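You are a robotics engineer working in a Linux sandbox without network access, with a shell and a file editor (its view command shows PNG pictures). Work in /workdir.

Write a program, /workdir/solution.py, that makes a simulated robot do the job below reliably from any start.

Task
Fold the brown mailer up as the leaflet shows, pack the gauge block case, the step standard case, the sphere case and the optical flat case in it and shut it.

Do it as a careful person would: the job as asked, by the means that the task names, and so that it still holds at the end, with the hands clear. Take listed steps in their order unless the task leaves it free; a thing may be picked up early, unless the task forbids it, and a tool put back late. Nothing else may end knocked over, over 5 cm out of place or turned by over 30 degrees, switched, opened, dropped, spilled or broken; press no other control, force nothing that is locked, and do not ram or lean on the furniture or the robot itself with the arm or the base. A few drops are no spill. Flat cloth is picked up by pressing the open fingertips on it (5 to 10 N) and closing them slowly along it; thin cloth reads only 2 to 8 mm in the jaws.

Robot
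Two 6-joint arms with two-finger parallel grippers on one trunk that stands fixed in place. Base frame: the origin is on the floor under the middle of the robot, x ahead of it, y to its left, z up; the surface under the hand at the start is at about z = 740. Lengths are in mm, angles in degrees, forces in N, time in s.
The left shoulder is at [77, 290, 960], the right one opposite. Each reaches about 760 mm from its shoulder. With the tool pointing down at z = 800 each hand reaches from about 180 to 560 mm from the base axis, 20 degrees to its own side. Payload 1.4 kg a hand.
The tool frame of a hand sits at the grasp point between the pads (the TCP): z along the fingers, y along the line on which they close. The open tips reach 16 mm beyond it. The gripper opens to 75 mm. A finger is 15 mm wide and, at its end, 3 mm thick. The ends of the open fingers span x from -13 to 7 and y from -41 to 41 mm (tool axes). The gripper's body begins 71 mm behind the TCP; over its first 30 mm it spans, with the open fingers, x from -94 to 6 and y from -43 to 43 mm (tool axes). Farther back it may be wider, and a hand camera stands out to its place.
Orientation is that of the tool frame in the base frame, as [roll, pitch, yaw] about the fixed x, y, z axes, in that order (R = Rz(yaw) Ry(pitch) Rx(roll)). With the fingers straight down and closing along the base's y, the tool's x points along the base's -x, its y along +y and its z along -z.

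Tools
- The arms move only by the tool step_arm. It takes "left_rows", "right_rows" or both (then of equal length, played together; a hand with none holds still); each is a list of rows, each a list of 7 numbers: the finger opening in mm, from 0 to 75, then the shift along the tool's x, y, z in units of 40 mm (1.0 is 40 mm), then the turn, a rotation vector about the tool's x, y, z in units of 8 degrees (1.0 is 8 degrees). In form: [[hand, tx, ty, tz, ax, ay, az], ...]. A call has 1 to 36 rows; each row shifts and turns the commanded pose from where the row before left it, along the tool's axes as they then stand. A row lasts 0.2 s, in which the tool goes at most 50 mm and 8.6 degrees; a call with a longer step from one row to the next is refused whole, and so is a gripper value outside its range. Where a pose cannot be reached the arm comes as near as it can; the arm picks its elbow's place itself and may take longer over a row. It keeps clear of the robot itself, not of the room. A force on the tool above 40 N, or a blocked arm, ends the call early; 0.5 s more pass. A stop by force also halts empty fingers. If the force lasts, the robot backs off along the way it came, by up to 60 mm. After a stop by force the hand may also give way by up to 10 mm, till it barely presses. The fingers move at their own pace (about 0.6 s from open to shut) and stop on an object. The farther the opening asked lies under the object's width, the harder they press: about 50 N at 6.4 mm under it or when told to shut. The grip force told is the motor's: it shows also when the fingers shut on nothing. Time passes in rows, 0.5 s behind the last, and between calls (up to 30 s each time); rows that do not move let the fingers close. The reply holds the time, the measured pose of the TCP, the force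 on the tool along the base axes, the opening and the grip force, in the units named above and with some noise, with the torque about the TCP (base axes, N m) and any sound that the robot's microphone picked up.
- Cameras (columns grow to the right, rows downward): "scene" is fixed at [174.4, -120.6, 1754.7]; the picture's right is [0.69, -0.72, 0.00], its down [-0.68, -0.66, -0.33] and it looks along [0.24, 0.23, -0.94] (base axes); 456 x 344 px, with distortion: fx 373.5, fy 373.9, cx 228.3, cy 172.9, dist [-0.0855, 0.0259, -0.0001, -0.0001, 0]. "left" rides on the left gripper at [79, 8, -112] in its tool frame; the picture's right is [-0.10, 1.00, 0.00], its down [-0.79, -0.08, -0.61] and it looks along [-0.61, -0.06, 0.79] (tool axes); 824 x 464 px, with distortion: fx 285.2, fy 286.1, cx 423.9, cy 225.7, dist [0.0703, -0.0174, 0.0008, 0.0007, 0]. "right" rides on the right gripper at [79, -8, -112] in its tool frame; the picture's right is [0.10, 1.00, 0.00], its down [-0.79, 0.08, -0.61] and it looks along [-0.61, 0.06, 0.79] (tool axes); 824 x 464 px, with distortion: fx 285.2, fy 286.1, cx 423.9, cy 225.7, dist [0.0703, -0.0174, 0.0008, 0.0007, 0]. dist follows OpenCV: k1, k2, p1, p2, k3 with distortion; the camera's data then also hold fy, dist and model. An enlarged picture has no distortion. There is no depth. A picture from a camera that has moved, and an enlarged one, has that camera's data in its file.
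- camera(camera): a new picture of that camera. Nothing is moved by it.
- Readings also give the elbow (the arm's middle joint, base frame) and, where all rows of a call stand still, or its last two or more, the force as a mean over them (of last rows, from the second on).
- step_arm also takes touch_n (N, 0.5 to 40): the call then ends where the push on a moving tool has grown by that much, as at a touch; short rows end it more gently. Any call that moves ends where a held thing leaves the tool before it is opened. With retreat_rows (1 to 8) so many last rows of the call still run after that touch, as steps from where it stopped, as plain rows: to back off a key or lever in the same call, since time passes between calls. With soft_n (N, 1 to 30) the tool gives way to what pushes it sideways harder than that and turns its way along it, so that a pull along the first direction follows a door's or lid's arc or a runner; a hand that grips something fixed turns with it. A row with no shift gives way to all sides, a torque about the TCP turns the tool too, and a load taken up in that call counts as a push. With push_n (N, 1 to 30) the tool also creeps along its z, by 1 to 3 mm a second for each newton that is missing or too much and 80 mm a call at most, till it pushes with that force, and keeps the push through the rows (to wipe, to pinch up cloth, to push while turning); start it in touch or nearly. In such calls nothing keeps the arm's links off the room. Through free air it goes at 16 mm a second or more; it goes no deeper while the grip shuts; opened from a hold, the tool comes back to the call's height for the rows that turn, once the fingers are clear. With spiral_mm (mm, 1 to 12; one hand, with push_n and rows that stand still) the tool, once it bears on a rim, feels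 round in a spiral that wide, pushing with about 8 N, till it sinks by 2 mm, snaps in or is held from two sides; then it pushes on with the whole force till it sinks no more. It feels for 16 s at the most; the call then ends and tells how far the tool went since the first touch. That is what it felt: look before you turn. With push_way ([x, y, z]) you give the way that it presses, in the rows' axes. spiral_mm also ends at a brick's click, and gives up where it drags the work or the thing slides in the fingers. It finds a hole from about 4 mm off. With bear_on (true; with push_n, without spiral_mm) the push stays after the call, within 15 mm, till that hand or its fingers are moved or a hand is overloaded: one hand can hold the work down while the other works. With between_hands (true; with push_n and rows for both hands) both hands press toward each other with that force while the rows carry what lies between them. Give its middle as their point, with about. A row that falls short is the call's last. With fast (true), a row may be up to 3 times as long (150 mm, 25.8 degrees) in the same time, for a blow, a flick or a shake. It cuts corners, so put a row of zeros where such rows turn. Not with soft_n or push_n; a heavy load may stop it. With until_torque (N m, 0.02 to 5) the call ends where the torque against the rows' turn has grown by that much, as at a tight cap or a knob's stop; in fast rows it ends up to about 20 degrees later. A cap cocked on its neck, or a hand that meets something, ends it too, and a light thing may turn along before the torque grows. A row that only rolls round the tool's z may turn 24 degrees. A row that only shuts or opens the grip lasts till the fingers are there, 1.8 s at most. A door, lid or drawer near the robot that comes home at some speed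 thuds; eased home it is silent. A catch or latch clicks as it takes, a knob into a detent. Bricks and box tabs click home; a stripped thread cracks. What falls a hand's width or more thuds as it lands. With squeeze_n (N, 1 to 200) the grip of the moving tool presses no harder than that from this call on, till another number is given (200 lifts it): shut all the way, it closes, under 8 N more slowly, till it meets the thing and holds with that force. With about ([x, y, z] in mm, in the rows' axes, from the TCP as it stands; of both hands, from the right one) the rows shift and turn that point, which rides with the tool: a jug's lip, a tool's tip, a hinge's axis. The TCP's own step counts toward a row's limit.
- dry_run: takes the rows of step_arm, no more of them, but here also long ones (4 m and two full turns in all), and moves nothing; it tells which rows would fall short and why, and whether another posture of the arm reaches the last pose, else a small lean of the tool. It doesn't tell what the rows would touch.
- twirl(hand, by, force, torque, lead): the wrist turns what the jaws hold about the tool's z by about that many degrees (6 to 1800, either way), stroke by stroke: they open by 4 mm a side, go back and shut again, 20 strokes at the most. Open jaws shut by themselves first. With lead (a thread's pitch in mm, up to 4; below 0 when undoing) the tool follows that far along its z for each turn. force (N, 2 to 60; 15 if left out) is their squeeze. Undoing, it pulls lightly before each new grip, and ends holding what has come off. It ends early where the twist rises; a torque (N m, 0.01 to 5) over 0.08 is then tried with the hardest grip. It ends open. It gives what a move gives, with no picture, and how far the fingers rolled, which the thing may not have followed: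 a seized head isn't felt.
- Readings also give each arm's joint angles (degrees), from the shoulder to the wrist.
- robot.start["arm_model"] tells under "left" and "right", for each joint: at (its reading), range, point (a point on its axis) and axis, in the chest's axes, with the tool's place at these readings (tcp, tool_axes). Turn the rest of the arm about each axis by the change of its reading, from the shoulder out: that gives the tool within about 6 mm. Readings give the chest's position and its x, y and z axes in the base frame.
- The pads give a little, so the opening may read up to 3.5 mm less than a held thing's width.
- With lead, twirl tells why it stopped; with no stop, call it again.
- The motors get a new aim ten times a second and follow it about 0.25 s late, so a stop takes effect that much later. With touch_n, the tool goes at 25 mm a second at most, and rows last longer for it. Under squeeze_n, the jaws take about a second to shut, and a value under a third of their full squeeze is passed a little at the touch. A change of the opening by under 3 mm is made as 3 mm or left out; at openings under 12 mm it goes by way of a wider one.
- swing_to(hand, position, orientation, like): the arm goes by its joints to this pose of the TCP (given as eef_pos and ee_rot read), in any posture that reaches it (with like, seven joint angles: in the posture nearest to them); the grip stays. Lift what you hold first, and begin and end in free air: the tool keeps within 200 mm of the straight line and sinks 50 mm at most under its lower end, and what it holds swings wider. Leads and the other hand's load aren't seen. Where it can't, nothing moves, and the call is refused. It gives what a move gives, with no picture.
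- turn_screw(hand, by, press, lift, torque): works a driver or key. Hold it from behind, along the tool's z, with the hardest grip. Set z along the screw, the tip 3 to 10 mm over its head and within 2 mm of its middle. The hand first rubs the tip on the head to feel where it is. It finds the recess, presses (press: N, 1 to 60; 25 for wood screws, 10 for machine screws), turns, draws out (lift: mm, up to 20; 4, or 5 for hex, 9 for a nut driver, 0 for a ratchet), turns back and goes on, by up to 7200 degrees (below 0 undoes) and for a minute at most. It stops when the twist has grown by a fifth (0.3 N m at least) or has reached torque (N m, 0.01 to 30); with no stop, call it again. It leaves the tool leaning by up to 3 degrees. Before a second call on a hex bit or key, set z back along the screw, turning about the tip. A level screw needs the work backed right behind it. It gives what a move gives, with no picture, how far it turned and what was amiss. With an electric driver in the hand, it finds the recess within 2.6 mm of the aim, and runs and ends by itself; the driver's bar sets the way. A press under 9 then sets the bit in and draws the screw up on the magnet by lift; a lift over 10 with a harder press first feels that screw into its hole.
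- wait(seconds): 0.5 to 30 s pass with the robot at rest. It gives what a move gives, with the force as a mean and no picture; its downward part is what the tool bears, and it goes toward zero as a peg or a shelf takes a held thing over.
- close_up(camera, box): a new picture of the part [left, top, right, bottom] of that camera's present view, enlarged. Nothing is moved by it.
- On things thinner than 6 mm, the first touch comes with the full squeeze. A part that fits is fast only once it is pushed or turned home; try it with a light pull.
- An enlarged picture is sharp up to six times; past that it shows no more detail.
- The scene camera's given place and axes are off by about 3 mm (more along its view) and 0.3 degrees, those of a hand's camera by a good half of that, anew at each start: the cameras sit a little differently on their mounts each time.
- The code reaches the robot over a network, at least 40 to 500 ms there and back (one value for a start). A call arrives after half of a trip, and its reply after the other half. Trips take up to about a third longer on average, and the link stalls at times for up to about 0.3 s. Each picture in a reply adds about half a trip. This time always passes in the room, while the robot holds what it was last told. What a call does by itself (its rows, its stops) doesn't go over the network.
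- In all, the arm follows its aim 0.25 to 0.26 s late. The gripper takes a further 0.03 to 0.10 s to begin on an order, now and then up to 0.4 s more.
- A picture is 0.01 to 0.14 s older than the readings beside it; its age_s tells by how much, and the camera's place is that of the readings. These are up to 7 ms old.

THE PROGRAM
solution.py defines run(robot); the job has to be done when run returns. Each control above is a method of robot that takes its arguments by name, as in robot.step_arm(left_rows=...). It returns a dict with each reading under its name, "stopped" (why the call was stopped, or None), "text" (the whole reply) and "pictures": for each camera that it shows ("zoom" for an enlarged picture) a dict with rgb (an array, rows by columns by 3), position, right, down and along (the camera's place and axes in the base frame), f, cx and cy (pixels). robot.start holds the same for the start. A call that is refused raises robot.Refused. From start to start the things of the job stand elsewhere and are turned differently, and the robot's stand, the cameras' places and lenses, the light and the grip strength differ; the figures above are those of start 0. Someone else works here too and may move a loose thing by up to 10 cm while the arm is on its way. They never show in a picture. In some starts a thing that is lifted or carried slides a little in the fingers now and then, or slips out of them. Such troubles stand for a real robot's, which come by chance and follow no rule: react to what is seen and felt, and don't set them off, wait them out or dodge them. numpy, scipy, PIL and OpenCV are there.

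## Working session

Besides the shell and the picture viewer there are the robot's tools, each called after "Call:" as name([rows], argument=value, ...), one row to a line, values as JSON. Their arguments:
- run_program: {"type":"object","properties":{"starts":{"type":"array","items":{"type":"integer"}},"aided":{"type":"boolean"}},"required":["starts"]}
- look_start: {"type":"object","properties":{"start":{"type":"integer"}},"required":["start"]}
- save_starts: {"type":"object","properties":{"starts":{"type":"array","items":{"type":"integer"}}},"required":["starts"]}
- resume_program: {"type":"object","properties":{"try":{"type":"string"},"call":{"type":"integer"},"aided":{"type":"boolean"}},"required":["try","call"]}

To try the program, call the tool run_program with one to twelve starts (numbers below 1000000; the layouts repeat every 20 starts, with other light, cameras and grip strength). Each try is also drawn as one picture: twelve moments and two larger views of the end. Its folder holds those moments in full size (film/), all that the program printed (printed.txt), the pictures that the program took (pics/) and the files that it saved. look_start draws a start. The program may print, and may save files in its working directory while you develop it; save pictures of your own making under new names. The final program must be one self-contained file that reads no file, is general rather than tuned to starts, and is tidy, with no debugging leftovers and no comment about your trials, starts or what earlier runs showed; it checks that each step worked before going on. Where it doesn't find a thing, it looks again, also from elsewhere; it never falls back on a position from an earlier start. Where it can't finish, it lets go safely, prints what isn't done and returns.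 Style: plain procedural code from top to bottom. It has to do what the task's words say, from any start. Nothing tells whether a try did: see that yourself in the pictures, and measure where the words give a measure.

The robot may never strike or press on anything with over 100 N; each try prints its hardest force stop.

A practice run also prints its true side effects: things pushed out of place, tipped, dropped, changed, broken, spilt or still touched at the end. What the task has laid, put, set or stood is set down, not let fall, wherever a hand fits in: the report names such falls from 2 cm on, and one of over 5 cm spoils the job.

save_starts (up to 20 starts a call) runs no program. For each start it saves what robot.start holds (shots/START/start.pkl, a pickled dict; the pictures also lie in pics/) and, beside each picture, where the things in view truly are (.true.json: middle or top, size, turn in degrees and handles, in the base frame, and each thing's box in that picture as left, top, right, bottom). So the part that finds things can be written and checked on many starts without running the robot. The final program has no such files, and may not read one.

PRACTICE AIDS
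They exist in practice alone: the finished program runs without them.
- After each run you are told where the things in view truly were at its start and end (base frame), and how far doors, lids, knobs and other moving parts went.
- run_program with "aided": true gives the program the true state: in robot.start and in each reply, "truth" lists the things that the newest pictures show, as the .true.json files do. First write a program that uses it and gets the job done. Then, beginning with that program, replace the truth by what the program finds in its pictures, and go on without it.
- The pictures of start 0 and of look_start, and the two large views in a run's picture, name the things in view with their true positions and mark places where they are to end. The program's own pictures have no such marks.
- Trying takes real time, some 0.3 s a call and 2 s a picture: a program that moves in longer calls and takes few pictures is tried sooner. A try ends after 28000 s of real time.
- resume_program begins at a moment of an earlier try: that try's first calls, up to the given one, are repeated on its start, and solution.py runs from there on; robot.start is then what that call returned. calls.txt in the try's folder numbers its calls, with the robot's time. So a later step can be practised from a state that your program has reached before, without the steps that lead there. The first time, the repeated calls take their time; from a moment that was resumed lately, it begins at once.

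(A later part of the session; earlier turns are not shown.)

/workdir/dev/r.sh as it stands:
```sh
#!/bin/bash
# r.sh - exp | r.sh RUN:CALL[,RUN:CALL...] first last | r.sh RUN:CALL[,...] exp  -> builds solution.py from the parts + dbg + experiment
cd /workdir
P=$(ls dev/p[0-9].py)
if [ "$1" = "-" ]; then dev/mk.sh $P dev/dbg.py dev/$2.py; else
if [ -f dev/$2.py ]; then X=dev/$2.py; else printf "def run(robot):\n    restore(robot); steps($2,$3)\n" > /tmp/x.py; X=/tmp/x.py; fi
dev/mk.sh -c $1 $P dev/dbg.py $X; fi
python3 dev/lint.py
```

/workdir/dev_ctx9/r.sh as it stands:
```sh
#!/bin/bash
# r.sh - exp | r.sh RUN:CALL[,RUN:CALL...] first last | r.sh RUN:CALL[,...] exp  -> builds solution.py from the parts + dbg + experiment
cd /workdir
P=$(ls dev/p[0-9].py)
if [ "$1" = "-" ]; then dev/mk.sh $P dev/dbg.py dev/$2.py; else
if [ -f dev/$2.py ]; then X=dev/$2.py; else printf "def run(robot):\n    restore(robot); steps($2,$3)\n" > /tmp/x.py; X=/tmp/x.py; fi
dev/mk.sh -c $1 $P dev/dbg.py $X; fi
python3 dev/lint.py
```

```bash
cd /workdir && cat dev/p4.py
```

```text
# ---------------------------------------------------------------- working on the mailer

TIP, HEEL = (0, 0, 16), (5, 0, 16)
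# Where the mailer has to lie for the arms to start a wall and to swing it over, and for all the rest.
WALL_PLACES = {'back': [on_table(345, -22, 2)] * 2, 'front': [on_table(440, -40, -1), on_table(432, -48, 8)]}
BOX_PLACE = on_table(408, 0, 0)


def cs(degrees):
    return np.cos(np.radians(degrees)), np.sin(np.radians(degrees))


def angle_of(crease):
    return job.angles.get(crease, 0.0)


def at(hand, place, yaw=0, pitch=0, roll=0, point=TIP, force=None):
    """A stop in the mailer's frame. It is told as for the left hand, and mirrored for the right one."""
    s = SIGN[hand]
    mirror = np.array([1.0, s, 1.0])
    T = job.M @ tool_at(place * mirror, attitude(s * yaw, pitch, s * roll), point * mirror)
    return T if force is None else (T, job.M[:3, :3] @ (force * mirror), point * mirror)


def shifted(T, by):
    return pose(T[:3, 3] + by, T[:3, :3])


def ready(hand):
    return at(hand, (-40, 200, 130), -70, 20)


def lookout(hand):
    return tool_at([job.M[0, 3] - 30, job.M[1, 3] + SIGN[hand] * 215, TABLE + 205], attitude(-15 * SIGN[hand], 5))


def lift(*hands, by=100):
    """Takes the load off the hands and raises them."""
    aims = {hand: job.arms[hand].aim for hand in hands}
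    move({hand: [T, shifted(T, by * UP)] for hand, T in aims.items()})


def withdraw(hand, opening, by):
    """Opens a hand and draws it back along its fingers."""
    set_grip(hand, opening, squeeze_n=200)
    T = job.arms[hand].aim
    move({hand: shifted(T, -by * T[:3, 2])})


def survey(*loose, hands=HANDS):
    """Looks at the mailer from the sides, and fits its pose and its creases. The loose ones were just worked on."""
    for hand in hands:
        job.arms[hand].grip = 0
    for attempt, offset in enumerate(((0, 0, 0), (-30, 0, 15), (20, 0, 30))):
        move({hand: [shifted(lookout(hand), offset)] * 2 for hand in hands}, step=40)
        for hand in hands:
            resync(hand)
        views, expected = [look(hand) for hand in hands], (job.M, job.angles)
        fit_mailer(views, loose)
        if disagreement(views) > 0.06:
            job.M, job.angles = expected
            search_mailer(views, 120, 40)
            fit_mailer(views, loose if attempt == 0 else tuple(dict.fromkeys([*loose, *job.angles])))
        if disagreement(views) < 0.06 + 0.02 * attempt:
            return
        job.M, job.angles = expected
    raise Unfinished('the mailer was lost from sight, or is out of shape')


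def bear(hand, stop):
    """Makes a hand the one that holds the mailer, at this stop."""
    job.hold = stop
    for _ in range(3):
        if move({hand: stop}, step=12):
            return


def hold(hand, u, v, yaw=-80, pitch=25, roll=0, force=20, brace=0):
    """Pins the card to the table with the fingertips."""
    move({hand: [at(hand, (u, v, w), yaw, pitch, roll, HEEL) for w in (100, 30, 14)]})
    settle(hand, within=2)
    move({hand: [at(hand, (u, v, 3), yaw, pitch, roll, HEEL, (0, 0, -f)) for f in (0, 2)]}, step=3)
    bear(hand, at(hand, (u, v, 3), yaw, pitch, roll, HEEL, (0, -brace, -force)))


def work(hand, way, step=8, **options):
    """Moves one hand while the other holds the mailer. Card that slips in the fingers ends the call and takes the load
    off both hands: then the hold is renewed and the hand goes on."""
    for _ in range(5):
        if move({hand: way}, step, **options):
            return
        if 'left the tool' not in job.reply['stopped']:
            break
        bear(OTHER[hand], job.hold)
    raise Upset


def hold_floor(hand, force, brace=0):
    job.arms[hand].grip = 0
    hold(hand, -14, 33, 0, 27, -15, force, brace)


def grip_wall(hand):
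    """Holds the box by one of its side walls."""
    def spot(w, force=None):
        return at(hand, (-27, 85, w), 0, 35, 0, HEEL, force)

    job.arms[hand].grip = 36
    move({hand: [spot(130), spot(75), spot(42)]})
    set_grip(hand, 0, squeeze_n=200)
    bear(hand, spot(42, (0, 0, -12)))


def let_go_wall(hand):
    move({hand: job.arms[hand].aim})
    set_grip(hand, 36)
    lift(hand)


def drag(goal):
    """Slides the mailer toward a pose on the table, with the fingertips on its flat side flaps."""
    ways = {}
    for hand in HANDS:
        seats = [(u, v, yaw, at(hand, (u, v, 3), yaw, 22, 0, HEEL)) for u in (0, 12)
                 for v, yaw in ((180, -110), (180, -90), (178, -60), (172, -30))]
        room, u, v, yaw = max((min(ease(hand, T), ease(hand, goal @ invert(job.M) @ T)) - u / 3 - 3 * (yaw < -90), u, v, yaw)
                              for u, v, yaw, T in seats)
        if room > 0 and flap_end(hand)[0] > 190:
            job.arms[hand].grip = 70
            hold(hand, u, v, yaw, 22, force=10)
            stops = [blend(job.M, goal, s) @ invert(job.M) @ job.hold[0] for s in (0, 0.25, 0.5, 0.75, 1, 1, 1)]
            pull = 3 * unit((stops[-1] - stops[0])[:3, 3] + 1e-6) + SIGN[hand] * job.M[:3, 1] / 2
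            ways[hand] = [(T, pull - 10 * UP, HEEL) for T in stops] + [(stops[-1], -10 * UP, HEEL)]
    if ways:
        move(ways, step=15)
        job.M = blend(job.M, goal, 0.9)
        lift(*ways)


def shove(goal):
    """Slides the box to a pose on the table, by its right wall."""
    grip_wall('right')
    move({'right': [blend(job.M, goal, s) @ invert(job.M) @ job.hold[0] for s in (0, 0.5, 1, 1)]}, step=15)
    job.M = goal
    let_go_wall('right')


def bring_to(goal, slack=0):
    """Slides the mailer to where the arms can work on it."""
    for attempt in range(6):
        far, turned = apart(job.M, goal)
        if far < 9 + attempt + slack and turned < 2.5 + (attempt + slack) / 4:
            return
        if 'right outer' in job.locked:
            shove(goal)
        else:
            drag(blend(job.M, goal, 1 + min(0.12, 10 / far)))
        survey()
    if apart(job.M, goal)[0] > 25 + slack:
        raise Unfinished('the mailer does not slide')


def pry(hand, u, edge, crease, angles, pitch=0, firm=5, bending=1):
    """Pushes the outer pad against the card's edge and lifts it by friction, round a crease that runs along u."""
    def spot(v, w, force=None, roll=-10):
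        return at(hand, (u, v, w), 0, pitch * (1 + min(w, 40) / 50), roll, (pitch / 5, 37.5, 16), force)

    job.arms[hand].grip = 75
    move({hand: [spot(edge + 12, 120), spot(edge + 8, 45), spot(edge + 8, 45)]})
    if not glance(hand):
        return False
    move({hand: [spot(edge + 6, 25), spot(edge + 6, 10)]})
    settle(hand)
    move({hand: [spot(edge + 6, 0), spot(edge + 6, 0, (0, 0, -4))]}, step=3)
    way = [spot(edge, 0, (0, -f, -4)) for f in (2, 4, 6, 8, 8, 8)]
    for angle in angles:
        (c, s), push = cs(angle), np.interp(angle, (15, 40), (firm, 5))
        way.append(spot(crease + (edge - crease) * c, (edge - crease) * s,
                        (0, -push * c - bending * s, bending * c - push * s), np.interp(angle, (55, 80), (-10, -25))))
    move({hand: way})
    job.robot.wait(seconds=5)
    return True


# ---------------------------------------------------------------- the front and the back wall

def on_ear(wall, angle, ear, slant, camera, press=None, off=0):
    """The stop at which the left fingers lie in the plane of a wall's left ear, slanted toward the wall's crease.
    The camera is on the crease's side (1) or on the far side (-1)."""
    out, (c, s) = PANELS[wall][2][0], cs(slant)
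    x, z = camera * np.array([-out * c, s, 0]), np.array([-out * s, -c, 0])
    radius = 35 if slant * camera > 0 else 25
    frame = job.M @ panel_frames({wall: angle, f'left {wall} ear': ear})[f'left {wall} ear']
    T = frame @ tool_at((out * (54 + radius), 110 + off, THICK / 2), np.c_[x, np.cross(z, x), z])
    return T if press is None else (T, -press * UP, carry(invert(T) @ job.M, (out * 50, 80, 0)))


def beside(T, v, w):
    return shifted(T, job.M[:3, :3] @ (0, v, w))


def grip_ear(way):
    """Slips the open fingers over an ear along a way and takes it by its faces. Tells whether it is in the jaws."""
    job.arms['left'].grip = 36
    move({'left': [blend(beside(way[0], 5, 60), ready('left'), 0.25), way[0]]})
    settle('left')
    move({'left': [*way[1:], way[-1]]}, step=10)
    set_grip('left', 0, squeeze_n=200)
    return job.reply['left_opening'] > 1.2


def let_go_ear():
    T = job.arms['left'].aim
    move({'left': T})
    set_grip('left', 30)
    move({'left': [beside(T, 40, 8), blend(beside(T, 60, 70), ready('left'), 0.25), ready('left')]})


def start_wall(wall):
    """Pries the left ear of a flat wall up, and lifts the wall by it so far that it stays off the table."""
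    out, ear = PANELS[wall][2][0], f'left {wall} ear'
    low, swung = ((0, 1), 54) if wall == 'back' else ((30, -1), 62)
    job.arms['right'].grip = 0
    hold('right', out * 77, 70)
    if angle_of(ear) < 14:
        if not pry('left', out * 77, 134, 85, (5, 10, 15, 22, 30, 40, 50, 55)):
            lift(*HANDS)
            return
        move({'left': at('left', (out * 77, 150, 60), 0, 0, -10, (0, 37.5, 16))})
    gripped = grip_ear([beside(on_ear(wall, 0, 52, *low), v, w) for v, w in ((45, 5), (38, -3), (6, -3), (0, 1))])
    lift('right')
    move({'right': ready('right')}, step=40)
    if gripped:
        move({'left': [on_ear(wall, angle, 52, *low, 5) for angle in (0, 10, 20, 30, 40, 50, swung, swung)]})
        job.robot.wait(seconds=10)
        move({'left': [on_ear(wall, angle, 42, *low, 3) for angle in (45, 35, 30)]})
        job.angles.update({wall: 28, ear: 30})
    let_go_ear()


def swing_wall(wall):
    """Takes a wall by its left ear and folds it far over, so that it springs back to upright."""
    ear, rest = f'left {wall} ear', angle_of(wall)
    bent = 35 if rest < 45 else angle_of(ear)

    def swing(*angles):
        move({'left': [on_ear(wall, angle, np.interp(angle, (rest, 90, 150), (bent, 0, -14)), 28, 1,
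                              np.interp(angle, (21, 150), (5, 8))) for angle in angles]})

    move({hand: ready(hand) for hand in HANDS}, step=40)
    if grip_ear([on_ear(wall, rest, bent, 28, 1, off=off) for off in (42, 0)]):
        swing(rest, *[angle for angle in (45, 70) if angle > rest], 90, 110, 130, 143, 143)
        job.robot.wait(seconds=10)
        swing(130, 110, 100, 92)
        job.angles.update({wall: 76, ear: 0})
    let_go_ear()


def raise_wall(wall):
    for _ in range(7):
        if angle_of(wall) > 66:
            return
        started = angle_of(wall) > 14
        bring_to(WALL_PLACES[wall][int(started)])
        (swing_wall if started else start_wall)(wall)
        survey(wall, f'left {wall} ear')
    raise Unfinished(f'the {wall} wall does not stand')


# ---------------------------------------------------------------- the ears

def behind_ear(hand, wall, ear, push=True):
    """The stop at which the fingertips bear on the outer face of an ear."""
    out = PANELS[wall][2][0]
    frame = panel_frames({wall: 82, f'left {wall} ear': ear})[f'left {wall} ear']
    radius, height, pitch, roll = [np.interp(ear, (0, 45, 90, 160), values) for values in
                                   ((40, 38, 35, 34), (31, 26, 18, 14), (52, 49, 46, 45), (18, 22, 22, 22))]
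    force = frame[:3, 2] * (0.4 + ear / 200) if push else None
    return at(hand, carry(frame, (out * (54 + height), 85 + radius, -3.5)), -90, pitch, out * roll, TIP, force)


def fold_ear(hand, wall):
    job.arms[hand].grip = 0
    first = shifted(behind_ear(hand, wall, 0, False), job.M[:3, 0] * PANELS[wall][2][0] * 23)
    side = job.M[:3, 1] * SIGN[hand]
    move({hand: [blend(shifted(first, 50 * side + 70 * UP), ready(hand), 0.25), shifted(first, 30 * side + 8 * UP), first]})
    move({hand: [behind_ear(hand, wall, ear) for ear in (0, 22, 45, 67, 90, 110, 130, 155, 155)]}, step=15)
    job.robot.wait(seconds=10)
    move({hand: [behind_ear(hand, wall, ear, ear > 120) for ear in (150, 130, 110, 90, 70)]}, step=20)
    move({hand: shifted(job.arms[hand].aim, 50 * side + 70 * UP)})
    job.angles[f'{hand} {wall} ear'] = 88


def nudge_front(hand):
    """Pushes the front wall upright from outside."""
    def spot(u, w, force=None):
        return at(hand, (u, 65, w), -60, 35, 5, TIP, force)

    job.arms[hand].grip = 0
    move({hand: [spot(-95, 110), spot(-90, 38)]})
    move({hand: [spot(-70, 38, (0.5, 0, 0)), spot(-61, 38, (1.5, 0, 0)), spot(-61, 38, (1.5, 0, 0))]}, step=10)
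    move({hand: [spot(-90, 38), spot(-95, 110)]})


def nudge_back(hand):
    """Pulls the back wall upright by the lid's far end."""
    def spot(u, v, w=183):
        return at(hand, (u, v, w), -90, 55)

    lean = 54 + 185 / np.tan(np.radians(angle_of('back')))
    job.arms[hand].grip = 75
    move({hand: [spot(lean - 20, 170, 200), spot(lean, 110), spot(lean, 50)]})
    move({hand: [spot(-15, 50), spot(-15, 50)]}, step=20)
    move({hand: [spot(62, 50), spot(62, 110), spot(30, 170, 200)]})


def ears_out(hand):
    """The walls whose ear on a hand's side is plainly not folded in."""
    return [wall for wall in ('front', 'back') if angle_of(f'{hand} {wall} ear') + 2 * job.doubt.get(f'{hand} {wall} ear', 0) < 68]


def fold_ears():
    for hand in HANDS:
        for _ in range(3):
            walls = ears_out(hand)
            if walls:
                bring_to(BOX_PLACE)
                hold_floor(OTHER[hand], 14)
                move({hand: ready(hand)}, step=40)
                for wall in walls:
                    fold_ear(hand, wall)
                lift(OTHER[hand])
                survey('front', 'back', *[f'{hand} {wall} ear' for wall in walls])
        if ears_out(hand):
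            raise Unfinished(f'an ear on the {hand} does not stay in')


def square_walls(hand):
    """Sets the front and the back wall upright where they lean, so that the ears lie low enough for the side flaps."""
    for _ in range(3):
        leaning = [nudge for wall, nudge in (('back', nudge_back), ('front', nudge_front)) if angle_of(wall) < 79.5]
        if not leaning:
            return
        hold_floor(OTHER[hand], 14)
        for nudge_wall in leaning:
            move({hand: ready(hand)}, step=40)
            nudge_wall(hand)
        lift(OTHER[hand])
        survey('front', 'back')


# ---------------------------------------------------------------- the side walls

LOCKED_SIDE = {'front ear': 90, 'back ear': 90, 'outer': 90, 'top': 82, 'inner': 98}


def by_side(hand, v, w, roll, inward=0, down=0, finger=1, u=-18):
    """The stop at which the outer fingertip (1), the inner one (-1) or the point between them works on a side flap."""
    return at(hand, (u, v, w), 0, 26, roll, (4, finger * job.arms[hand].grip / 2, 16), (0, -inward, -down))


def round_side(hand, angle, radius, roll, along=0, finger=0):
    c, s = cs(angle)
    return by_side(hand, 88.2 + radius * c, 1.5 + radius * s, roll, along * s, -along * c, finger, -22)


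def side_creases(hand):
    return [f'{hand} {crease}' for crease in ('outer', 'top', 'inner')]


def pinches(hand):
    return 1.2 < job.reply[hand + '_opening'] < 6


def flap_end(hand):
    """How far out and how high the end of a side flap lies."""
    _, v, w = carry(panel_frames(job.angles)[hand + ' inner'], (0, SIGN[hand] * 208, 0))
    return abs(v), w


def catch_side(hand):
    """Pries a side flap up if it lies flat, slips a finger under it and pinches its end. Tells whether it is caught."""
    arm, flat = job.arms[hand], flap_end(hand)[1] < 14
    if flat:
        if not pry(hand, -8, 208, 150, (5, 10, 15, 22, 30, 40, 50, 60, 70, 80, 80), 15, 7.5, 2):
            return False
        move({hand: [by_side(hand, *s, u=-12) for s in ((170, 76, -25), (215, 58, -30), (230, 25, -40))]}, step=20)
    T, force, point = job.hold
    bear(OTHER[hand], (T, 0.8 * force, point))
    arm.grip = 50
    move({hand: [by_side(hand, 228, w, -58, u=-22) for w in ((8,) if flat else (120, 8))]})
    settle(hand)
    move({hand: by_side(hand, 185, 7, -58, u=-22)}, step=8)
    move({hand: [round_side(hand, angle, 98, roll, 0, 1) for angle, roll in ((12, -56), (26, -52))]}, step=12)
    for arm.grip in (14, 7, 0):
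        work(hand, [round_side(hand, 30, 96, -52)] * 3, 12, squeeze_n=200)
    return pinches(hand)


def crease_outer(hand):
    """Creases the outer wall by the pinched end of its flap."""
    work(hand, [round_side(hand, angle, 96, angle - 90, 2.5) for angle in (42, 60, 75, 85, 85)], 12)
    job.robot.wait(seconds=5)
    work(hand, [round_side(hand, angle, 96, angle - 87, along) for angle, along in ((65, 1.5), (50, 0), (50, 0))], 12)
    set_grip(hand, 75)
    job.angles[hand + ' outer'] = 48


def crease_top(hand):
    """Takes the flap by its root and creases the wall's top. Tells whether the flap stayed in the fingers."""
    arm, outer = job.arms[hand], angle_of(hand + ' outer')
    move({hand: round_side(hand, outer, 55, outer - 84)}, step=12)
    settle(hand)
    arm.grip = 0
    work(hand, [round_side(hand, outer, 55, outer - 84)] * 5, squeeze_n=200)
    if not pinches(hand):
        return False
    work(hand, [round_side(hand, 52, 55, -15, 1), round_side(hand, 50, 56, 0)], squeeze_n=25)
    work(hand, [round_side(hand, *s) for s in ((40, 57, 3, -1), (20, 58, 8, -3))])
    work(hand, [by_side(hand, *s, 0, 7, 0, -22) for s in ((146, 5, 12), (146.5, 4, 22), (146.5, 4, 22))], squeeze_n=200)
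    job.robot.wait(seconds=10)
    creased, arm.grip = pinches(hand), 25
    work(hand, [by_side(hand, *s, finger=0) for s in ((145.5, 6, 15), (140, 40, 5), (135, 115, 0))], 15)
    job.angles.update(zip(side_creases(hand), (20, 60, 5)))
    return creased


def crease_side(hand):
    """Creases a side flap so that it will roll into a square wall. Tells whether that worked."""
    outer = angle_of(hand + ' outer')
    if outer > 32:
        job.arms[hand].grip = 75
        move({hand: [shifted(round_side(hand, outer, 140, outer - 84), w * UP) for w in (40, 0)]})
    elif catch_side(hand):
        crease_outer(hand)
    else:
        return False
    return crease_top(hand)


def roll_side(hand):
    """The inner finger pushes the flap in and the outer one slips under the wall and stands it up. Together they roll the
    flap over the ears into the box. Tells whether the fingers got down."""
    arm = job.arms[hand]
    height = np.clip(max(flap_end(hand)[1] - 9, 18 + 58 * cs(angle_of(hand + ' outer'))[1]), 58, 76)
    arm.grip = height
    move({hand: [by_side(hand, *s, -1) for s in ((178, 110, -40, 0, 0), (162, height, -54, 0, 0), (120, height, -54, 1, 0),
                                                 (90, height + 3, -54, 1.5, 0.5))]}, step=15)
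    for v, w, roll, arm.grip, inward, down in (
            (116, 26, -53, 61, 2, 0.5), (103, 39, -45, 49, 2.5, 0.5), (89.7, 46, -40, 35, 2.5, 1),
            (89.7, 37, -36, 31, 2.5, 3), (89.7, 28, -20, 28, 2.5, 5), (89.7, 16, 0, 25, 2.5, 5)):
        work(hand, by_side(hand, v, w, roll, inward, down))
        if apart(where(hand), arm.aim)[0] > 19:
            return False
    return True


def lock_side(hand):
    """Pinches a rolled wall flat and presses its tabs into their slots, till they click."""
    def pinch(down, squeeze):
        work(hand, [by_side(hand, 84.8, 15, 0, 0, down, 0)] * 5, squeeze_n=squeeze)

    for squeeze, down in ((10, 20), (12, 24), (14, 28)):
        job.arms[hand].grip = 0
        pinch(0, 200)
        if not 6 < job.reply[hand + '_opening'] < 14:
            return
        for step in ((-7, 200), (0, 200), (0, squeeze), (down, squeeze), (0, squeeze)):
            pinch(*step)
        if job.heard.count('click') >= 2:
            return


def fold_side(hand):
    creases, job.heard, creased = side_creases(hand), '', False
    for attempt in range(7):
        bring_to(BOX_PLACE, 12 if attempt or job.locked else 0)
        square_walls(hand)
        hold_floor(OTHER[hand], 20, 3.5)
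        with suppress(Upset):
            creased = creased and angle_of(creases[1]) + angle_of(creases[2]) > 40 or crease_side(hand)
            if creased and roll_side(hand):
                job.angles.update(zip(creases, (90, 82, 98)))
                lock_side(hand)
        withdraw(hand, max(job.arms[hand].grip, 30), 62)
        lift(hand, by=50)
        lift(OTHER[hand])
        if 'click' in job.heard:
            job.angles.update(front=88, back=88)
            survey('back', creases[0])
            if angle_of(creases[0]) > 80:
                job.locked.update({f'{hand} {name}': angle for name, angle in LOCKED_SIDE.items()})
                return
        else:
            survey(*creases, 'front', 'back')
    raise Unfinished(f'the {hand} side wall did not lock')
```

```bash
cd /workdir && cat dev/p5.py dev/p6.py dev/p7.py
```

```text
# ---------------------------------------------------------------- the map of the table

def cells_within(points):
    mask = np.zeros(MAP_X.shape, np.uint8)
    fill_hull(mask, (np.asarray(points)[:, 1::-1] - (MAP_Y[0, 0], MAP_X[0, 0])) / CELL)
    return mask


def grown(mask, by):
    return cv2.dilate(mask, cv2.getStructuringElement(cv2.MORPH_ELLIPSE, (2 * int(by / CELL) + 1,) * 2))


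def case_cells(name):
    return cells_within(carry(job.cases[name], case_corners(name)))


def mailer_cells(M):
    points = placed(frames_of(M, job.angles), OUTLINE, OUTLINE_OWNER)
    return np.max([cells_within(points[OUTLINE_OWNER == k]) for k in range(len(NAMES))], 0)


def best_spot(views, name):
    """The pose of a case that the views bear out best, or None."""
    found = [(T, fit) for view in views for T, fit in spot_case(view, name)
             if fit > 0.6 and all(apart(T, wrong)[0] > 20 for wrong in job.mistaken.get(name, []))]
    support = [sum(fit - 0.55 for other, fit in found if apart(other, T)[0] < 15) + own / 2 for T, own in found]
    return found[np.argmax(support)][0] if found and max(support) > 0.48 else None


def view_table():
    """Looks the table over from both sides: finds the cases, and maps where it is bare and where other things stand."""
    views = []
    for hand in HANDS:
        job.arms[hand].grip = 0
    for x, y, pitch in ((290, 240, -3), (400, 350, 10), (470, 190, 15)):
        move({hand: [pose([x, SIGN[hand] * y, 985], attitude(0, pitch))] * 2 for hand in HANDS}, step=40)
        views += [look(hand) for hand in HANDS]
    job.cases = {name: T for name in CASES if name not in job.packed and (T := best_spot(views, name)) is not None}
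    bare = np.any([bare_table(view) for view in views], 0).astype(np.uint8)
    bare = cv2.morphologyEx(bare, cv2.MORPH_OPEN, np.ones((3, 3)))
    top = cells_within(np.c_[MAP_X[bare > 0], MAP_Y[bare > 0]])
    job.free = top & (bare | grown(np.max([mailer_cells(job.M), *map(case_cells, job.cases)], 0), 20))
    things = cv2.morphologyEx(top & ~job.free & 1, cv2.MORPH_OPEN, np.ones((5, 5)))
    job.edge = np.median([MAP_Y[row, top[row] > 0].max() for row in range(len(top)) if top[row].any()])
    job.clearance = cv2.distanceTransform(1 - things, cv2.DIST_L2, 5) * CELL


def find_case(name):
    """Looks for a case all over the table, if need be from other places."""
    view_table()
    for x, y, yaw in ((330, 330, -40), (460, 220, 0), (330, 120, 30), (260, 290, -90)):
        for hand in HANDS:
            if name not in job.cases:
                move({hand: [pose([x, SIGN[hand] * y, 990], attitude(SIGN[hand] * yaw, 10))] * 2}, step=40)
                T = best_spot([look(hand)], name)
                move({hand: parked(hand)}, step=40)
                if T is not None:
                    job.cases[name] = T
    if name not in job.cases:
        raise Unfinished(f'the {name} was not found')


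# ---------------------------------------------------------------- handling the cases

HAND_RIM = np.array([(x, s * y, z) for s in (1, 0, -1) for x, y, z in
                     ((0, 42, 16), (-50, 50, -35), (-94, 54, -62), (-44, 54, -62), (6, 54, -62), (50, 12, -118), (98, 22, -105))])


def turn_about_up(yaw):
    return pose((0, 0, 0), turn(UP, yaw))


def grip_on_case(yaw, pitch):
    """The tool's pose in a case's frame."""
    return turn_about_up(yaw) @ tool_at((2 - pitch / 5, 0, 6), attitude(0, pitch), HEEL)


def width_across(name, yaw):
    return CASE_WIDTH if yaw % 180 else CASES[name].length


def finger_room(name, T, yaw):
    """How far the open fingertips stay from the other cases."""
    spread = min(width_across(name, yaw) + 18, 75) / 2 + 4
    tips = carry(T @ turn_about_up(yaw), [(x, y, 0) for x in (-20, 0, 15) for y in (-spread, spread)])
    gaps = [np.linalg.norm(np.maximum(np.abs(carry(invert(place), tips)[:, :2]) - case_corners(other)[-1, :2], 0), axis=1).min()
            for other, place in job.cases.items() if other != name]
    return min(gaps, default=100)


def hand_room(T):
    """How far a hand stays from the other things on the table, from the standing parts of the mailer and from the room's
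    wall behind the table's left edge."""
    points = carry(T, HAND_RIM)
    cells = (points[points[:, 2] < TABLE + 110, 1::-1] - (MAP_Y[0, 0], MAP_X[0, 0])) / CELL
    card = placed(frames_of(job.M, job.angles), OUTLINE, OUTLINE_OWNER)
    gaps = np.linalg.norm(card[card[:, 2] > TABLE + 20, None, :2] - points[:, :2], axis=2)
    to_wall = job.edge + 25 - max(points[:, 1].max(), carry(T, (-44, 0, -165))[1] + 70)
    return min(sample(job.clearance, cells[None]).min(), gaps.min(initial=100), to_wall + 2 * min(to_wall - 5, 0))


def strain(name, place, hand, yaw, pitch):
    """How badly a grip suits a case at a place: zero where the arm reaches it easily and the hand is clear of all."""
    T = place @ grip_on_case(yaw, pitch)
    reach = min(ease(hand, T), ease(hand, shifted(T, 100 * UP)))
    return (max(18 - reach, 0) + max(-3 * reach, 0) + 3 * max(6 - finger_room(name, place, yaw), 0)
            + max(25 - hand_room(T), 0))


def pick_case(name, hand, yaw, pitch):
    """Takes a case after a last look at it. Gives the tool's pose in the case's frame, or None if it was not there."""
    arm, width, grip, start = job.arms[hand], width_across(name, yaw), grip_on_case(yaw, pitch), job.cases[name]
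    arm.grip = 75
    high = shifted(start @ grip, 170 * UP)
    move({hand: [high, *[shifted(start @ grip, 90 * UP)] * 2]}, step=40)
    T, fit = fit_case(look(hand), name, lambda x: moved(start, x), [(0, 0, 0), (0, 0, 25), (0, 0, -25)], (4, 4, 8))
    if fit > 0.6 and apart(T, start)[0] < 25 and apart(T, start)[1] < 40:
        job.cases[name] = T
        arm.grip = min(width + 18, 75)
        move({hand: [shifted(T @ grip, height * UP) for height in (45, 25)]})
        settle(hand)
        move({hand: [T @ grip] * 2}, step=6)
        settle(hand, within=2)
        set_grip(hand, 0, squeeze_n=35)
        if width - 5 < job.reply[hand + '_opening'] < width + 3:
            return invert(T) @ where(hand)
        set_grip(hand, min(width + 18, 75), squeeze_n=200)
    else:
        job.mistaken[name] = [*job.mistaken.get(name, [])[-1:], start]
    move({hand: high})
    return None


def holds_case(hand):
    return job.reply[hand + '_opening'] > CASE_WIDTH - 6


def carry_case(hand, stops):
    """Takes the case in a hand through the stops. Tells whether it stayed in the fingers."""
    for stop in stops:
        if not move({hand: stop}, step=20) and holds_case(hand):
            move({hand: stop}, step=20)
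        if not holds_case(hand):
            set_grip(hand, 75, squeeze_n=200)
            lift(hand, by=max(0, TABLE + 170 - job.arms[hand].aim[2, 3]))
            return False
    return True


def put_case(name, hand, grip, goal, height):
    """Carries a case at a height to the goal and sets it down. Tells whether it got there in the fingers."""
    there, width = goal @ grip, job.reply[hand + '_opening']
    if not carry_case(hand, [[shifted(there, height * UP)] * 2]):
        return False
    view, now = look(hand), where(hand)
    T, fit = fit_case(view, name, lambda x: nudge(now, np.array([x[0], 0, x[1], 0, 0, 0])) @ invert(grip), [(0, 0)], (3, 3))
    if fit > 0.3:
        there = goal @ invert(T) @ now
    move({hand: shifted(there, min(height, 70) * UP)})
    settle(hand)
    move({hand: shifted(there, 10 * UP)}, step=10)
    settle(hand, within=1.5)
    move({hand: [there, (there, -3 * UP, TIP), (there, -3 * UP, TIP)]}, step=4)
    seated = holds_case(hand) and apart(where(hand), there)[0] < 14
    move({hand: (there, -1.5 * UP, TIP)})
    set_grip(hand, min(width + 8, 75), squeeze_n=200)
    move({hand: shifted(there, 40 * UP)}, step=10)
    move({hand: shifted(there, 110 * UP)})
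    job.cases[name] = goal
    return seated


# ---------------------------------------------------------------- making room

def sliding_area():
    """The cells that the mailer and the hand on it pass over on the way to the first work place."""
    return grown(np.max([mailer_cells(blend(job.M, WALL_PLACES['back'][0], s)) for s in np.linspace(0, 1.1, 8)], 0), 20)


def folding_area():
    """The cells that the mailer covers while it is folded, and those that the hands come low over."""
    parts = [cells_within(carry(BOX_PLACE, [(u, v, 0) for u in us for v in (-half, half)]))
             for us, half in (((-220, 105), 350), ((-220, 400), 180))]
    return np.max([*parts, *[grown(mailer_cells(place), 20) for place in WALL_PLACES['front']]], 0)


def packing_grips(name):
    case = CASES[name]
    return [(case.hand, yaw, case.pitch) for yaw in ((0, 90, 180, 270) if case.length == CASE_WIDTH else (0, 180))]


def free_places(name, area):
    """The places outside the area that have room for a case and the fingers, the handiest first."""
    case, free = CASES[name], job.free.copy()
    for other in job.cases:
        if other != name:
            free &= 1 - grown(case_cells(other), 5)
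    size = np.array([CASE_WIDTH, case.length]) / 2
    fits = [cv2.erode(mask, np.ones(2 * np.ceil((size + margin) / CELL).astype(int) + 1, np.uint8), borderValue=0)
            for mask, margin in ((free, (5, 15)), (1 - area, (0, 0)))]
    places = np.c_[MAP_X[fits[0] & fits[1] > 0], MAP_Y[fits[0] & fits[1] > 0]]
    handy, picked = np.array([530, SIGN[case.hand] * 200]), []
    for place in places[np.argsort(np.linalg.norm((places - handy) * (1.5, 1), axis=1))]:
        if len(picked) < 25 and all(np.abs(place - other).max() > 12 for other in picked):
            picked.append(place)
    return [on_table(*place, 0) for place in picked]


def plan_move(name, area):
    """How to move a case out of an area: the strain, the grip and the goal. At the goal it can be taken for packing."""
    grips = [(hand, yaw, pitch) for hand in HANDS for yaw in (0, 90, 180, 270) for pitch in (0, 12, 25, 38)
             if SIGN[hand] * job.cases[name][1, 3] > -80]
    picks = sorted((strain(name, job.cases[name], *grip) + 2 * bool(grip[1] % 180), grip) for grip in grips)[:6]
    best = (np.inf, None, None)
    for rank, goal in enumerate(free_places(name, area)):
        cost = rank / 5 + strain(name, goal, *packing_grips(name)[0])
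        for effort, (hand, yaw, pitch) in picks:
            for turned in {-yaw, -yaw + 90, -yaw - 90} if yaw % 180 else {-yaw}:
                if cost + effort < best[0] and (turned % 180 == 0 or CASES[name].length == CASE_WIDTH):
                    place = goal @ turn_about_up(turned)
                    total = cost + effort + strain(name, place, hand, yaw, pitch)
                    if total < best[0]:
                        best = (total, (hand, yaw, pitch), place)
    return best


def move_case(name, areas):
    """Takes a case out of the first of the areas, or where that is too hard, out of the next."""
    for _ in range(5):
        if name not in job.cases:
            find_case(name)
        plans = [plan_move(name, area) for area in areas]
        _, (effort, grip, goal) = min(enumerate(plans), key=lambda plan: plan[1][0] + 12 * plan[0])
        if effort > 60:
            raise Unfinished(f'there is no room for the {name} to wait')
        hand, held = grip[0], pick_case(name, *grip)
        if held is not None and carry_case(hand, [shifted(job.arms[hand].aim, 36 * UP)]) and put_case(name, hand, held, goal, 36):
            return
        find_case(name)
    raise Unfinished(f'the {name} could not be moved aside')


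def lies_in(name, area):
    if name not in job.cases:
        find_case(name)
    return (case_cells(name) & area).any()


def clear_the_way():
    """Moves the cases that lie where the mailer has to slide."""
    view_table()
    area = sliding_area()
    for name in CASES:
        if lies_in(name, area):
            move_case(name, [area | folding_area(), area])
    survey()


def make_room():
    """Moves the cases out of the way of the folding, to where they can be taken for packing."""
    view_table()
    area = folding_area() | grown(mailer_cells(job.M), 10)
    for name in CASES:
        if lies_in(name, area) or min(strain(name, job.cases[name], *grip) for grip in packing_grips(name)) > 5:
            move_case(name, [area])
    survey()


# ---------------------------------------------------------------- packing

def seat_of(name):
    return job.M @ pose((CASES[name].u, CASES[name].v, THICK))


def in_box(T):
    u, v, _ = carry(invert(job.M), T[:3, 3])
    return abs(u) < 45 and abs(v) < 70


def put_in_box(name, hand, yaw, held):
    """Carries a case round the lid's wing and over the side wall, and sets it down in its seat."""
    def over(u, v, w):
        return job.M @ pose((u, v, w)) @ turn_about_up(-yaw) @ held

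    case, side = CASES[name], SIGN[hand] * 215
    u, v, _ = carry(invert(job.M), job.cases[name][:3, 3])
    if not carry_case(hand, [[shifted(job.arms[hand].aim, 36 * UP), over(u, max(v, side, key=abs), 36), over(case.u - 15, side, 36)]]):
        return False
    if not glance(OTHER[hand]):
        survey(hands=(OTHER[hand],))
    return (carry_case(hand, [[over(case.u - 15, side, 60), over(case.u - 15, side * 0.75, 80), over(case.u - 15, case.v, 80)]])
            and put_case(name, hand, held, seat_of(name) @ turn_about_up(-yaw), 77))


def pack_case(name):
    for _ in range(7):
        bring_to(BOX_PLACE, 12)
        if name not in job.cases:
            find_case(name)
        if in_box(job.cases[name]):
            job.packed[name] = invert(job.M) @ job.cases.pop(name)
            return
        effort, (hand, yaw, pitch) = min((strain(name, job.cases[name], *grip), grip) for grip in packing_grips(name))
        if effort > 15:
            move_case(name, [grown(mailer_cells(job.M), 90)])
        else:
            held = pick_case(name, hand, yaw, pitch)
            if held is None or not put_in_box(name, hand, yaw, held):
                del job.cases[name]
        survey()
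    raise Unfinished(f'the {name} could not be packed')


# ---------------------------------------------------------------- shutting

def steer(hand, stops, extra, within=3.5):
    """Takes a fingertip through stops against springy card. What their forces lack is learnt on the way and kept in
    extra. Tells whether the tip came near each stop; it ends at the first that it misses."""
    for T, force, point in stops:
        for _ in range(3):
            work(hand, [(T, force + extra, point)] * 2, 12)
            miss = carry(T, point) - carry(where(hand), point)
            extra += miss / 8
            extra *= 4 / max(4, np.linalg.norm(extra))
            if np.linalg.norm(miss) < within:
                break
        if np.linalg.norm(miss) > 13:
            return False
    return True


def behind_wing(hand, wing, push=True):
    """The stop at which the fingertips bear on the outer face of a wing of the lid."""
    frame = panel_frames({'back': 89, 'lid': 10 * cs(wing)[0] * push, 'left wing': wing})['left wing']
    yaw = np.interp(wing, (0, 45, 90, 155), (-100, -85, -65, -35))
    return at(hand, carry(frame, (158, 114, -3)), yaw, 57, 0, TIP, frame[:3, 2] * (2.6 + wing / 200) if push else None)


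def fold_wing(hand, most):
    arm, side = job.arms[hand], job.M[:3, 1] * SIGN[hand]
    arm.grip, first = 0, behind_wing(hand, -25, False)
    move({hand: [ready(hand), shifted(first, 60 * side + 30 * UP), first]})
    move({hand: [behind_wing(hand, wing) for wing in (0, 22)]}, step=15)
    with suppress(Upset):
        if steer(hand, [behind_wing(hand, wing) for wing in (40, 58, 76, 94, 112, 128, most - 8, most)], np.zeros(3)):
            job.robot.wait(seconds=10)
            job.angles[hand + ' wing'] = 0.58 * most + 3
            work(hand, [behind_wing(hand, wing, wing > 120) for wing in (130, 110, 90)], 20)
    move({hand: behind_wing(hand, 60, False)}, step=20)
    move({hand: shifted(arm.aim, 50 * side + 40 * UP)})


def fold_wings():
    for hand in HANDS:
        for most in (148, 152, 156, None):
            if angle_of(hand + ' wing') > 73:
                break
            if most is None:
                raise Unfinished(f'the {hand} wing does not stay folded')
            bring_to(BOX_PLACE, 6)
            grip_wall(OTHER[hand])
            fold_wing(hand, most)
            let_go_wall(OTHER[hand])
            survey(hand + ' wing', 'lid')


def lid_angle():
    """How far the lid has come down, told as for an upright back wall."""
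    return angle_of('lid') + angle_of('back') - 89


def on_lid(hand, lid, tuck, panel, place, roll, finger, force=None):
    """The stop at which a fingertip is at a place of the lid or the tuck flap: the back finger (1) or the front one (-1)."""
    frame = panel_frames({'back': 89, 'lid': lid, 'tuck': tuck})[panel]
    return at(hand, carry(frame, place), -90, 45, roll, (5, finger * job.arms[hand].grip / 2, 16), force)


def tuck_force(lid, tuck, place, moments):
    """The force at a place of the tuck flap that puts these moments on the lid's crease and on its own."""
    frames = panel_frames({'back': 89, 'lid': lid, 'tuck': tuck})
    levers = [carry(frames['tuck'], place) - carry(frames[name], (*PANELS[name][1], THICK / 2)) for name in ('lid', 'tuck')]
    back, up = np.linalg.solve([(-w, u) for u, _, w in levers], moments)
    return np.array([back, 0, up])


def hold_rim(hand):
    """Holds the box down by the top of a side wall, clear of the lid."""
    def spot(w, force=None):
        return at(hand, (-20, 84, w), 0, 25, -32, HEEL, force)

    job.arms[hand].grip = 0
    move({hand: [spot(130), spot(80), spot(68)]})
    settle(hand)
    move({hand: [spot(61.5, (0, 0, -f)) for f in (0, 2)]}, step=3)
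    bear(hand, spot(61.5, (0, 0, -16)))


def crease_tuck(hand):
    """Pinches the tuck flap and folds it forward. Then the upper finger alone presses it on, well past square."""
    arm, rest, extra = job.arms[hand], angle_of('tuck'), np.zeros(3)

    def pinched(lid, tuck, along=248):
        return on_lid(hand, lid, tuck, 'tuck', (along, 0, 1.5), lid + tuck, 0)

    def pressed(tuck, roll, moment):
        place = (248, 0, 1.5 * (arm.grip == 0))
        return on_lid(hand, -6, tuck, 'tuck', place, roll, 1, tuck_force(-6, tuck, place, (-moment / 5, moment)))

    arm.grip = 50
    move({hand: ready(hand)}, step=40)
    move({hand: [pinched(lid_angle(), rest, along) for along in (300, 248)]})
    set_grip(hand, 0, squeeze_n=200)
    if not pinches(hand):
        return
    work(hand, [*[pinched(-tuck / 14, tuck) for tuck in (20, 40, 60, 75) if tuck > rest], pressed(85, 79, 140)], 12)
    job.angles['tuck'] = 60
    for tuck, roll, arm.grip in ((94, 76, 13), (106, 73, 20), (116, 70, 26), (123, 70, 30)):
        if not steer(hand, [pressed(tuck, roll, 150)], extra):
            return
    job.robot.wait(seconds=10)
    work(hand, [pressed(100, 68, 80), pressed(78, 64, 20)], 12)


def fold_tuck():
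    for _ in range(4):
        if angle_of('tuck') > 58:
            return
        bring_to(BOX_PLACE, 6)
        hold_rim('left')
        with suppress(Upset):
            crease_tuck('right')
        withdraw('right', 40, 60)
        lift('left')
        survey('lid', 'tuck')
    if angle_of('tuck') < 50:
        raise Unfinished('the tuck flap does not stay folded')


def lower_lid(hand):
    """Straddles the corner of the lid and the tuck flap, so that the back finger swings the lid down while the front one
    holds the flap bent till its end is behind the front wall. Then the back finger presses the lid home."""
    arm, extra, lid_rest, tuck_rest = job.arms[hand], np.zeros(3), max(0, lid_angle()), angle_of('tuck')

    def astride(lid, tuck):
        moments = 150 * np.clip(((lid - lid_rest) / 18, (tuck - tuck_rest + 14) / (140 - tuck_rest)), (-0.5, 0), 1)
        place, roll = (249, -20, 0), max(lid - 30, np.interp(tuck, (45, 100), (5, -14)))
        return on_lid(hand, lid, tuck, 'tuck', place, roll, -1, tuck_force(lid, tuck, place, moments))

    def on_top(lid, roll, force):
        return on_lid(hand, lid, 0, 'lid', (185, -20, 0), roll, 1, np.array([0, 0, -force]))

    arm.grip, low = 52, min(lid_rest, 42)
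    first = astride(lid_rest, tuck_rest - 25)[0]
    move({hand: [ready(hand), beside(first, 130 * SIGN[hand], 25), shifted(first, 25 * UP), first]})
    bent = steer(hand, [astride(lid_rest, tuck_rest), astride(low, max(88, tuck_rest + 8)), astride(low + 1, 99)], extra)
    arm.grip = 36
    if bent and steer(hand, [astride(low + 3, 103), astride(low + 9, 110),
                             *[astride(lid, 114) for lid in (20, 33, 46, 58, 68) if lid > low + 9]], extra):
        for lid, roll, arm.grip in ((72, 26, 42), (77, 8, 60), (88, 0, 64)):
            steer(hand, [on_top(lid, roll, 2.5)], extra)
        work(hand, on_top(90, 0, 8))
        job.robot.wait(seconds=10)
        job.angles.update(lid=90, tuck=88)
        work(hand, [on_top(90, 0, 0), on_top(80, 0, 0)])


def shut_lid():
    for _ in range(4):
        if lid_angle() < 10:
            fold_tuck()
        bring_to(BOX_PLACE, 6)
        hold_rim('right')
        with suppress(Upset):
            lower_lid('left')
        withdraw('left', 75, 70)
        lift(*HANDS, by=40)
        survey('lid', 'tuck')
        if lid_angle() > 86:
            return
    raise Unfinished('the lid is not shut')


# ---------------------------------------------------------------- the job

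def fetch_blank():
    clear_the_way()
    bring_to(WALL_PLACES['back'][0])
    find_blank(known=True)


STEPS = [
    ('finding the mailer', find_blank),
    ('bringing the mailer into reach', fetch_blank),
    ('making room', make_room),
    ('the back wall', raise_wall, 'back'),
    ('the front wall', raise_wall, 'front'),
    ('the ears', fold_ears),
    ('the right side wall', fold_side, 'right'),
    ('the left side wall', fold_side, 'left'),
    *[('packing the ' + name, pack_case, name) for name in CASES],
    ('the wings', fold_wings),
    ('the tuck flap', fold_tuck),
    ('shutting the lid', shut_lid)]


def begin(robot):
    job.robot, job.reply = robot, robot.start
    job.arms = {hand: make_arm(robot.start, hand) for hand in HANDS}
    job.angles, job.tints, job.cases, job.packed, job.mistaken, job.locked, job.heard = {}, {}, {}, {}, {}, {}, ''


def let_go():
    """Sets down what a hand still holds, opens both hands and raises them."""
    for hand, arm in job.arms.items():
        arm.load, arm.q, arm.aim = np.zeros(6), joints_now(hand), where(hand)
        if arm.grip == 0 and holds_case(hand):
            move({hand: shifted(arm.aim, (TABLE + 8 - carry(arm.aim, TIP)[2]) * UP)}, step=8, touch_n=8)
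        set_grip(hand, 75, squeeze_n=200)
        lift(hand, by=max(0, TABLE + 200 - arm.aim[2, 3]))


def run(robot):
    begin(robot)
    for number, (_, step, *arguments) in enumerate(STEPS):
        try:
            step(*arguments)
        except (Unfinished, robot.Refused) as trouble:
            print(f'Stopped: {trouble}. Not done:', ', '.join(name for name, *_ in STEPS[number:]))
            let_go()
            return
    print('The mailer is folded, packed and shut.')
```

```bash
cd /workdir && cat dev/dbg.py dev/all.py; dev/r.sh - all; wc -l solution.py
```

```text
# ================= development helpers
import pickle, base64, time, zlib, sys, traceback
np.set_printoptions(precision=1, suppress=True, linewidth=200)
SHORT={'front wall':'front','back wall':'back','outer wall':'outer','inner wall':'inner','wall top':'top','lid wing':'wing','tuck flap':'tuck','lid flap':'tuck'}
RAW=[]; CMDS=[]; LOGF=[]; LOG=[]; AIMS=[]
def log(*a):
    if not LOGF: LOGF.append(open('log.txt','w'))
    print(*a,file=LOGF[0]); LOGF[0].flush()
def truth():
    out={}
    for t in job.reply.get('truth',[]):
        n=t['name'].replace('brown mailer ','')
        for a,b in SHORT.items(): n=n.replace(a,b)
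        out[n]=t
    return out
def abbr(k): return k if ' ' not in k else k[0].upper()+''.join(w[:2] if i<len(k.split())-2 else w[:3] for i,w in enumerate(k.split()[1:]))
SEEN={}
def changes():
    out=[]
    for k,v in sorted(truth().items()):
        if 'now' in v: val=np.array([v['now']]); txt='%s=%.0f'%(abbr(k),v['now'])
        elif 'centre' in v and (k=='brown mailer' or k.endswith('case')):
            val=np.r_[v['centre'],v['yaw'],v.get('tilt',0)]; txt='%s(%d,%d,%d,%d%s)'%('M' if k[0]=='b' else k[:2],*v['centre'][:2],v['centre'][2]-740,(v['yaw']+270)%360-180,' t%d'%v['tilt'] if v.get('tilt') else '')
        else: continue
        if np.abs(val-SEEN.get(k,0*val)).max()>1.4: SEEN[k]=val; out.append(txt)
    return ' '.join(out)
def save():
    pickle.dump((job.robot.count,{k:v for k,v in vars(job).items() if k not in ('robot','reply')}),open('ck_%d.pkl'%job.robot.count,'wb'))
def caller():
    f=sys._getframe(2)
    while f.f_code.co_name in ('go','swing','pinch','<lambda>','work','split','steer','bear'): f=f.f_back
    return f.f_code.co_name
def fmt(v): return '('+','.join('%.0f'%x for x in v)+')'
def status(hand):
    arm=job.arms[hand]; pt=arm.load[3:] if arm.load[3:].any() else TIP; M=getattr(job,'M',np.eye(4))
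    T=invert(M)@where(hand); A=invert(M)@arm.aim
    return '%s%s e%s F%s o%.1f'%(hand[0],fmt(carry(T,pt)),fmt(carry(T,pt)-carry(A,pt)),fmt(-M[:3,:3].T@job.reply[hand+'_force']),job.reply[hand+'_opening'])
_move=move
def move(ways,*a,**k):
    r=_move(ways,*a,**k); c=caller()
    if c not in ('settle','calibrate'): log('#%d'%job.robot.count,c,*[status(h) for h in ways],changes())
    return r
_play=play
def play(commands,**k):
    r=_play(commands,**k); CMDS.append((job.robot.count,{h:(a.command,a.adrift) for h,a in job.arms.items()})); return r
_set_grip=set_grip
def set_grip(hand,*a,**k):
    r=_set_grip(hand,*a,**k); log('#%d'%job.robot.count,caller(),'grip',hand[0],job.reply[hand+'_opening'],changes()); return r
_command_for=command_for
def command_for(arm,T,load):
    AIMS.append((job.robot.count,getattr(job,'tag',''),arm is job.arms['left'],T,arm.grip)); return _command_for(arm,T,load)
_look=look
def look(camera):
    v=_look(camera)
    LOG.append(dict(count=job.robot.count,camera=camera,position=list(v.picture['position']),C=v.C,truth=truth(),tag=caller(),M=getattr(job,'M',None),angles=dict(job.angles),opening=job.reply.get(camera+'_opening'),tints=dict(job.tints),cases=dict(job.cases)))
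    return v
def xyz(M): return '(%.1f,%.1f,%.1f)'%(M[0,3],M[1,3],vector_of(M[:3,:3])[2])
_fit_mailer=fit_mailer
def fit_mailer(views,loose):
    t0=time.time(); _fit_mailer(views,loose); t=truth(); m=t.get('brown mailer')
    log('#%d'%job.robot.count,'FIT',xyz(job.M),'true'+fmt((*m['centre'][:2],m['yaw']+90)) if m else '','dis %.3f'%disagreement(views),
        *['%s=%.0f~%.0f%s'%(abbr(k),a,job.doubt[k],'[%.0f]'%t[k]['now'] if k in t else '') for k,a in job.angles.items() if k in job.doubt],'%.1fs'%(time.time()-t0))
_survey=survey
def survey(*a,**k):
    _survey(*a,**k); save()
_glance=glance
def glance(hand):
    M=job.M; r=_glance(hand); log('#%d'%job.robot.count,'GLANCE',xyz(invert(M)@job.M),r); return r
_fit_errors=fit_errors
def fit_errors(arm):
    r=_fit_errors(arm)
    if len(r)>1: log('CALIB',r,'e',arm.errors[:18],'seat',arm.seat[:2,3])
    return r
_fit_case=fit_case
def fit_case(view,name,*a):
    T,q=_fit_case(view,name,*a); t=truth().get(name)
    if caller()!='spot_case': log('#%d'%job.robot.count,'CASE',name[:6],caller(),T[:3,3],'%.0f tilt %.0f q %.2f'%(vector_of(T[:3,:3])[2],np.degrees(np.arccos(min(1,T[2,2]))),q),t and (t['centre'],t['yaw']+90,t['tilt']))
    return T,q
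class Counting:
    def __init__(s,robot,count=0): s.robot=robot; s.start=robot.start; s.Refused=robot.Refused; s.count=count
    def __getattr__(s,name):
        f=getattr(s.robot,name)
        def g(**k):
            s.count+=1; r=f(**k)
            if name=='step_arm': RAW.append((s.count,{k:v for k,v in r.items() if k.startswith(('left_','right_'))},r.get('stopped')))
            if r.get('heard'): log('HEARD',s.count,r['heard'])
            if 'truth' in r and hasattr(job,'reply'): job.reply['truth']=r['truth']
            if r.get('stopped') and 'as was asked' not in r['stopped']: print(' STOPPED',s.count,r['stopped'][:110]); log('STOPPED',s.count,r['stopped'][:200])
            for key in r if not r.get('stopped') else ():
                if not ('joints allow' in key or 'times; it has' in key or 'mean force' in key or key in ('taken','stops so far','heard','t','stopped','text','pictures','truth','chest position','chest axes') or key.split('_')[-1] in ('pos','rot','force','torque','opening','joint angles','elbow')): log('NOTE',s.count,key,':',str(r[key])[:200])
            return r
        return g
def restore(robot):
    count,state=pickle.loads(zlib.decompress(base64.b64decode(min(globals()['STATES'].items(),key=lambda kv:abs(kv[0]-robot.start['t']))[1])))
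    vars(job).update(state)
    if not isinstance(state.get('locked'),dict): job.locked={h+' '+n:a for h in HANDS for n,a in LOCKED_SIDE.items() if job.angles.get(h+' outer',0)>80}; job.angles.update(job.locked)
    if 'edge' not in state and 'free' in state: job.edge=MAP_Y[70][job.free[70]>0].max()
    job.robot=Counting(robot,count); job.reply=robot.start
def steps(first=0,last=99):
    done=[]
    try:
        for k,(name,step,*args) in list(enumerate(STEPS))[first:last+1]:
            job.tag=name; log('=====',k,name,'call',job.robot.count); done.append('%d@%d'%(k,job.robot.count)); step(*args); save()
        print('DONE',*done)
    except Unfinished as e: print('FAILED',job.robot.count,e,*done)
    except Exception: print('CRASH',job.robot.count,traceback.format_exc()[-700:],*done)
    pickle.dump(LOG,open('views.pkl','wb')); pickle.dump(AIMS,open('aims.pkl','wb')); pickle.dump((RAW,CMDS),open('raw.pkl','wb'))
def run(robot):
    begin(Counting(robot)); steps()
built 1942 lines
1942 solution.py
```

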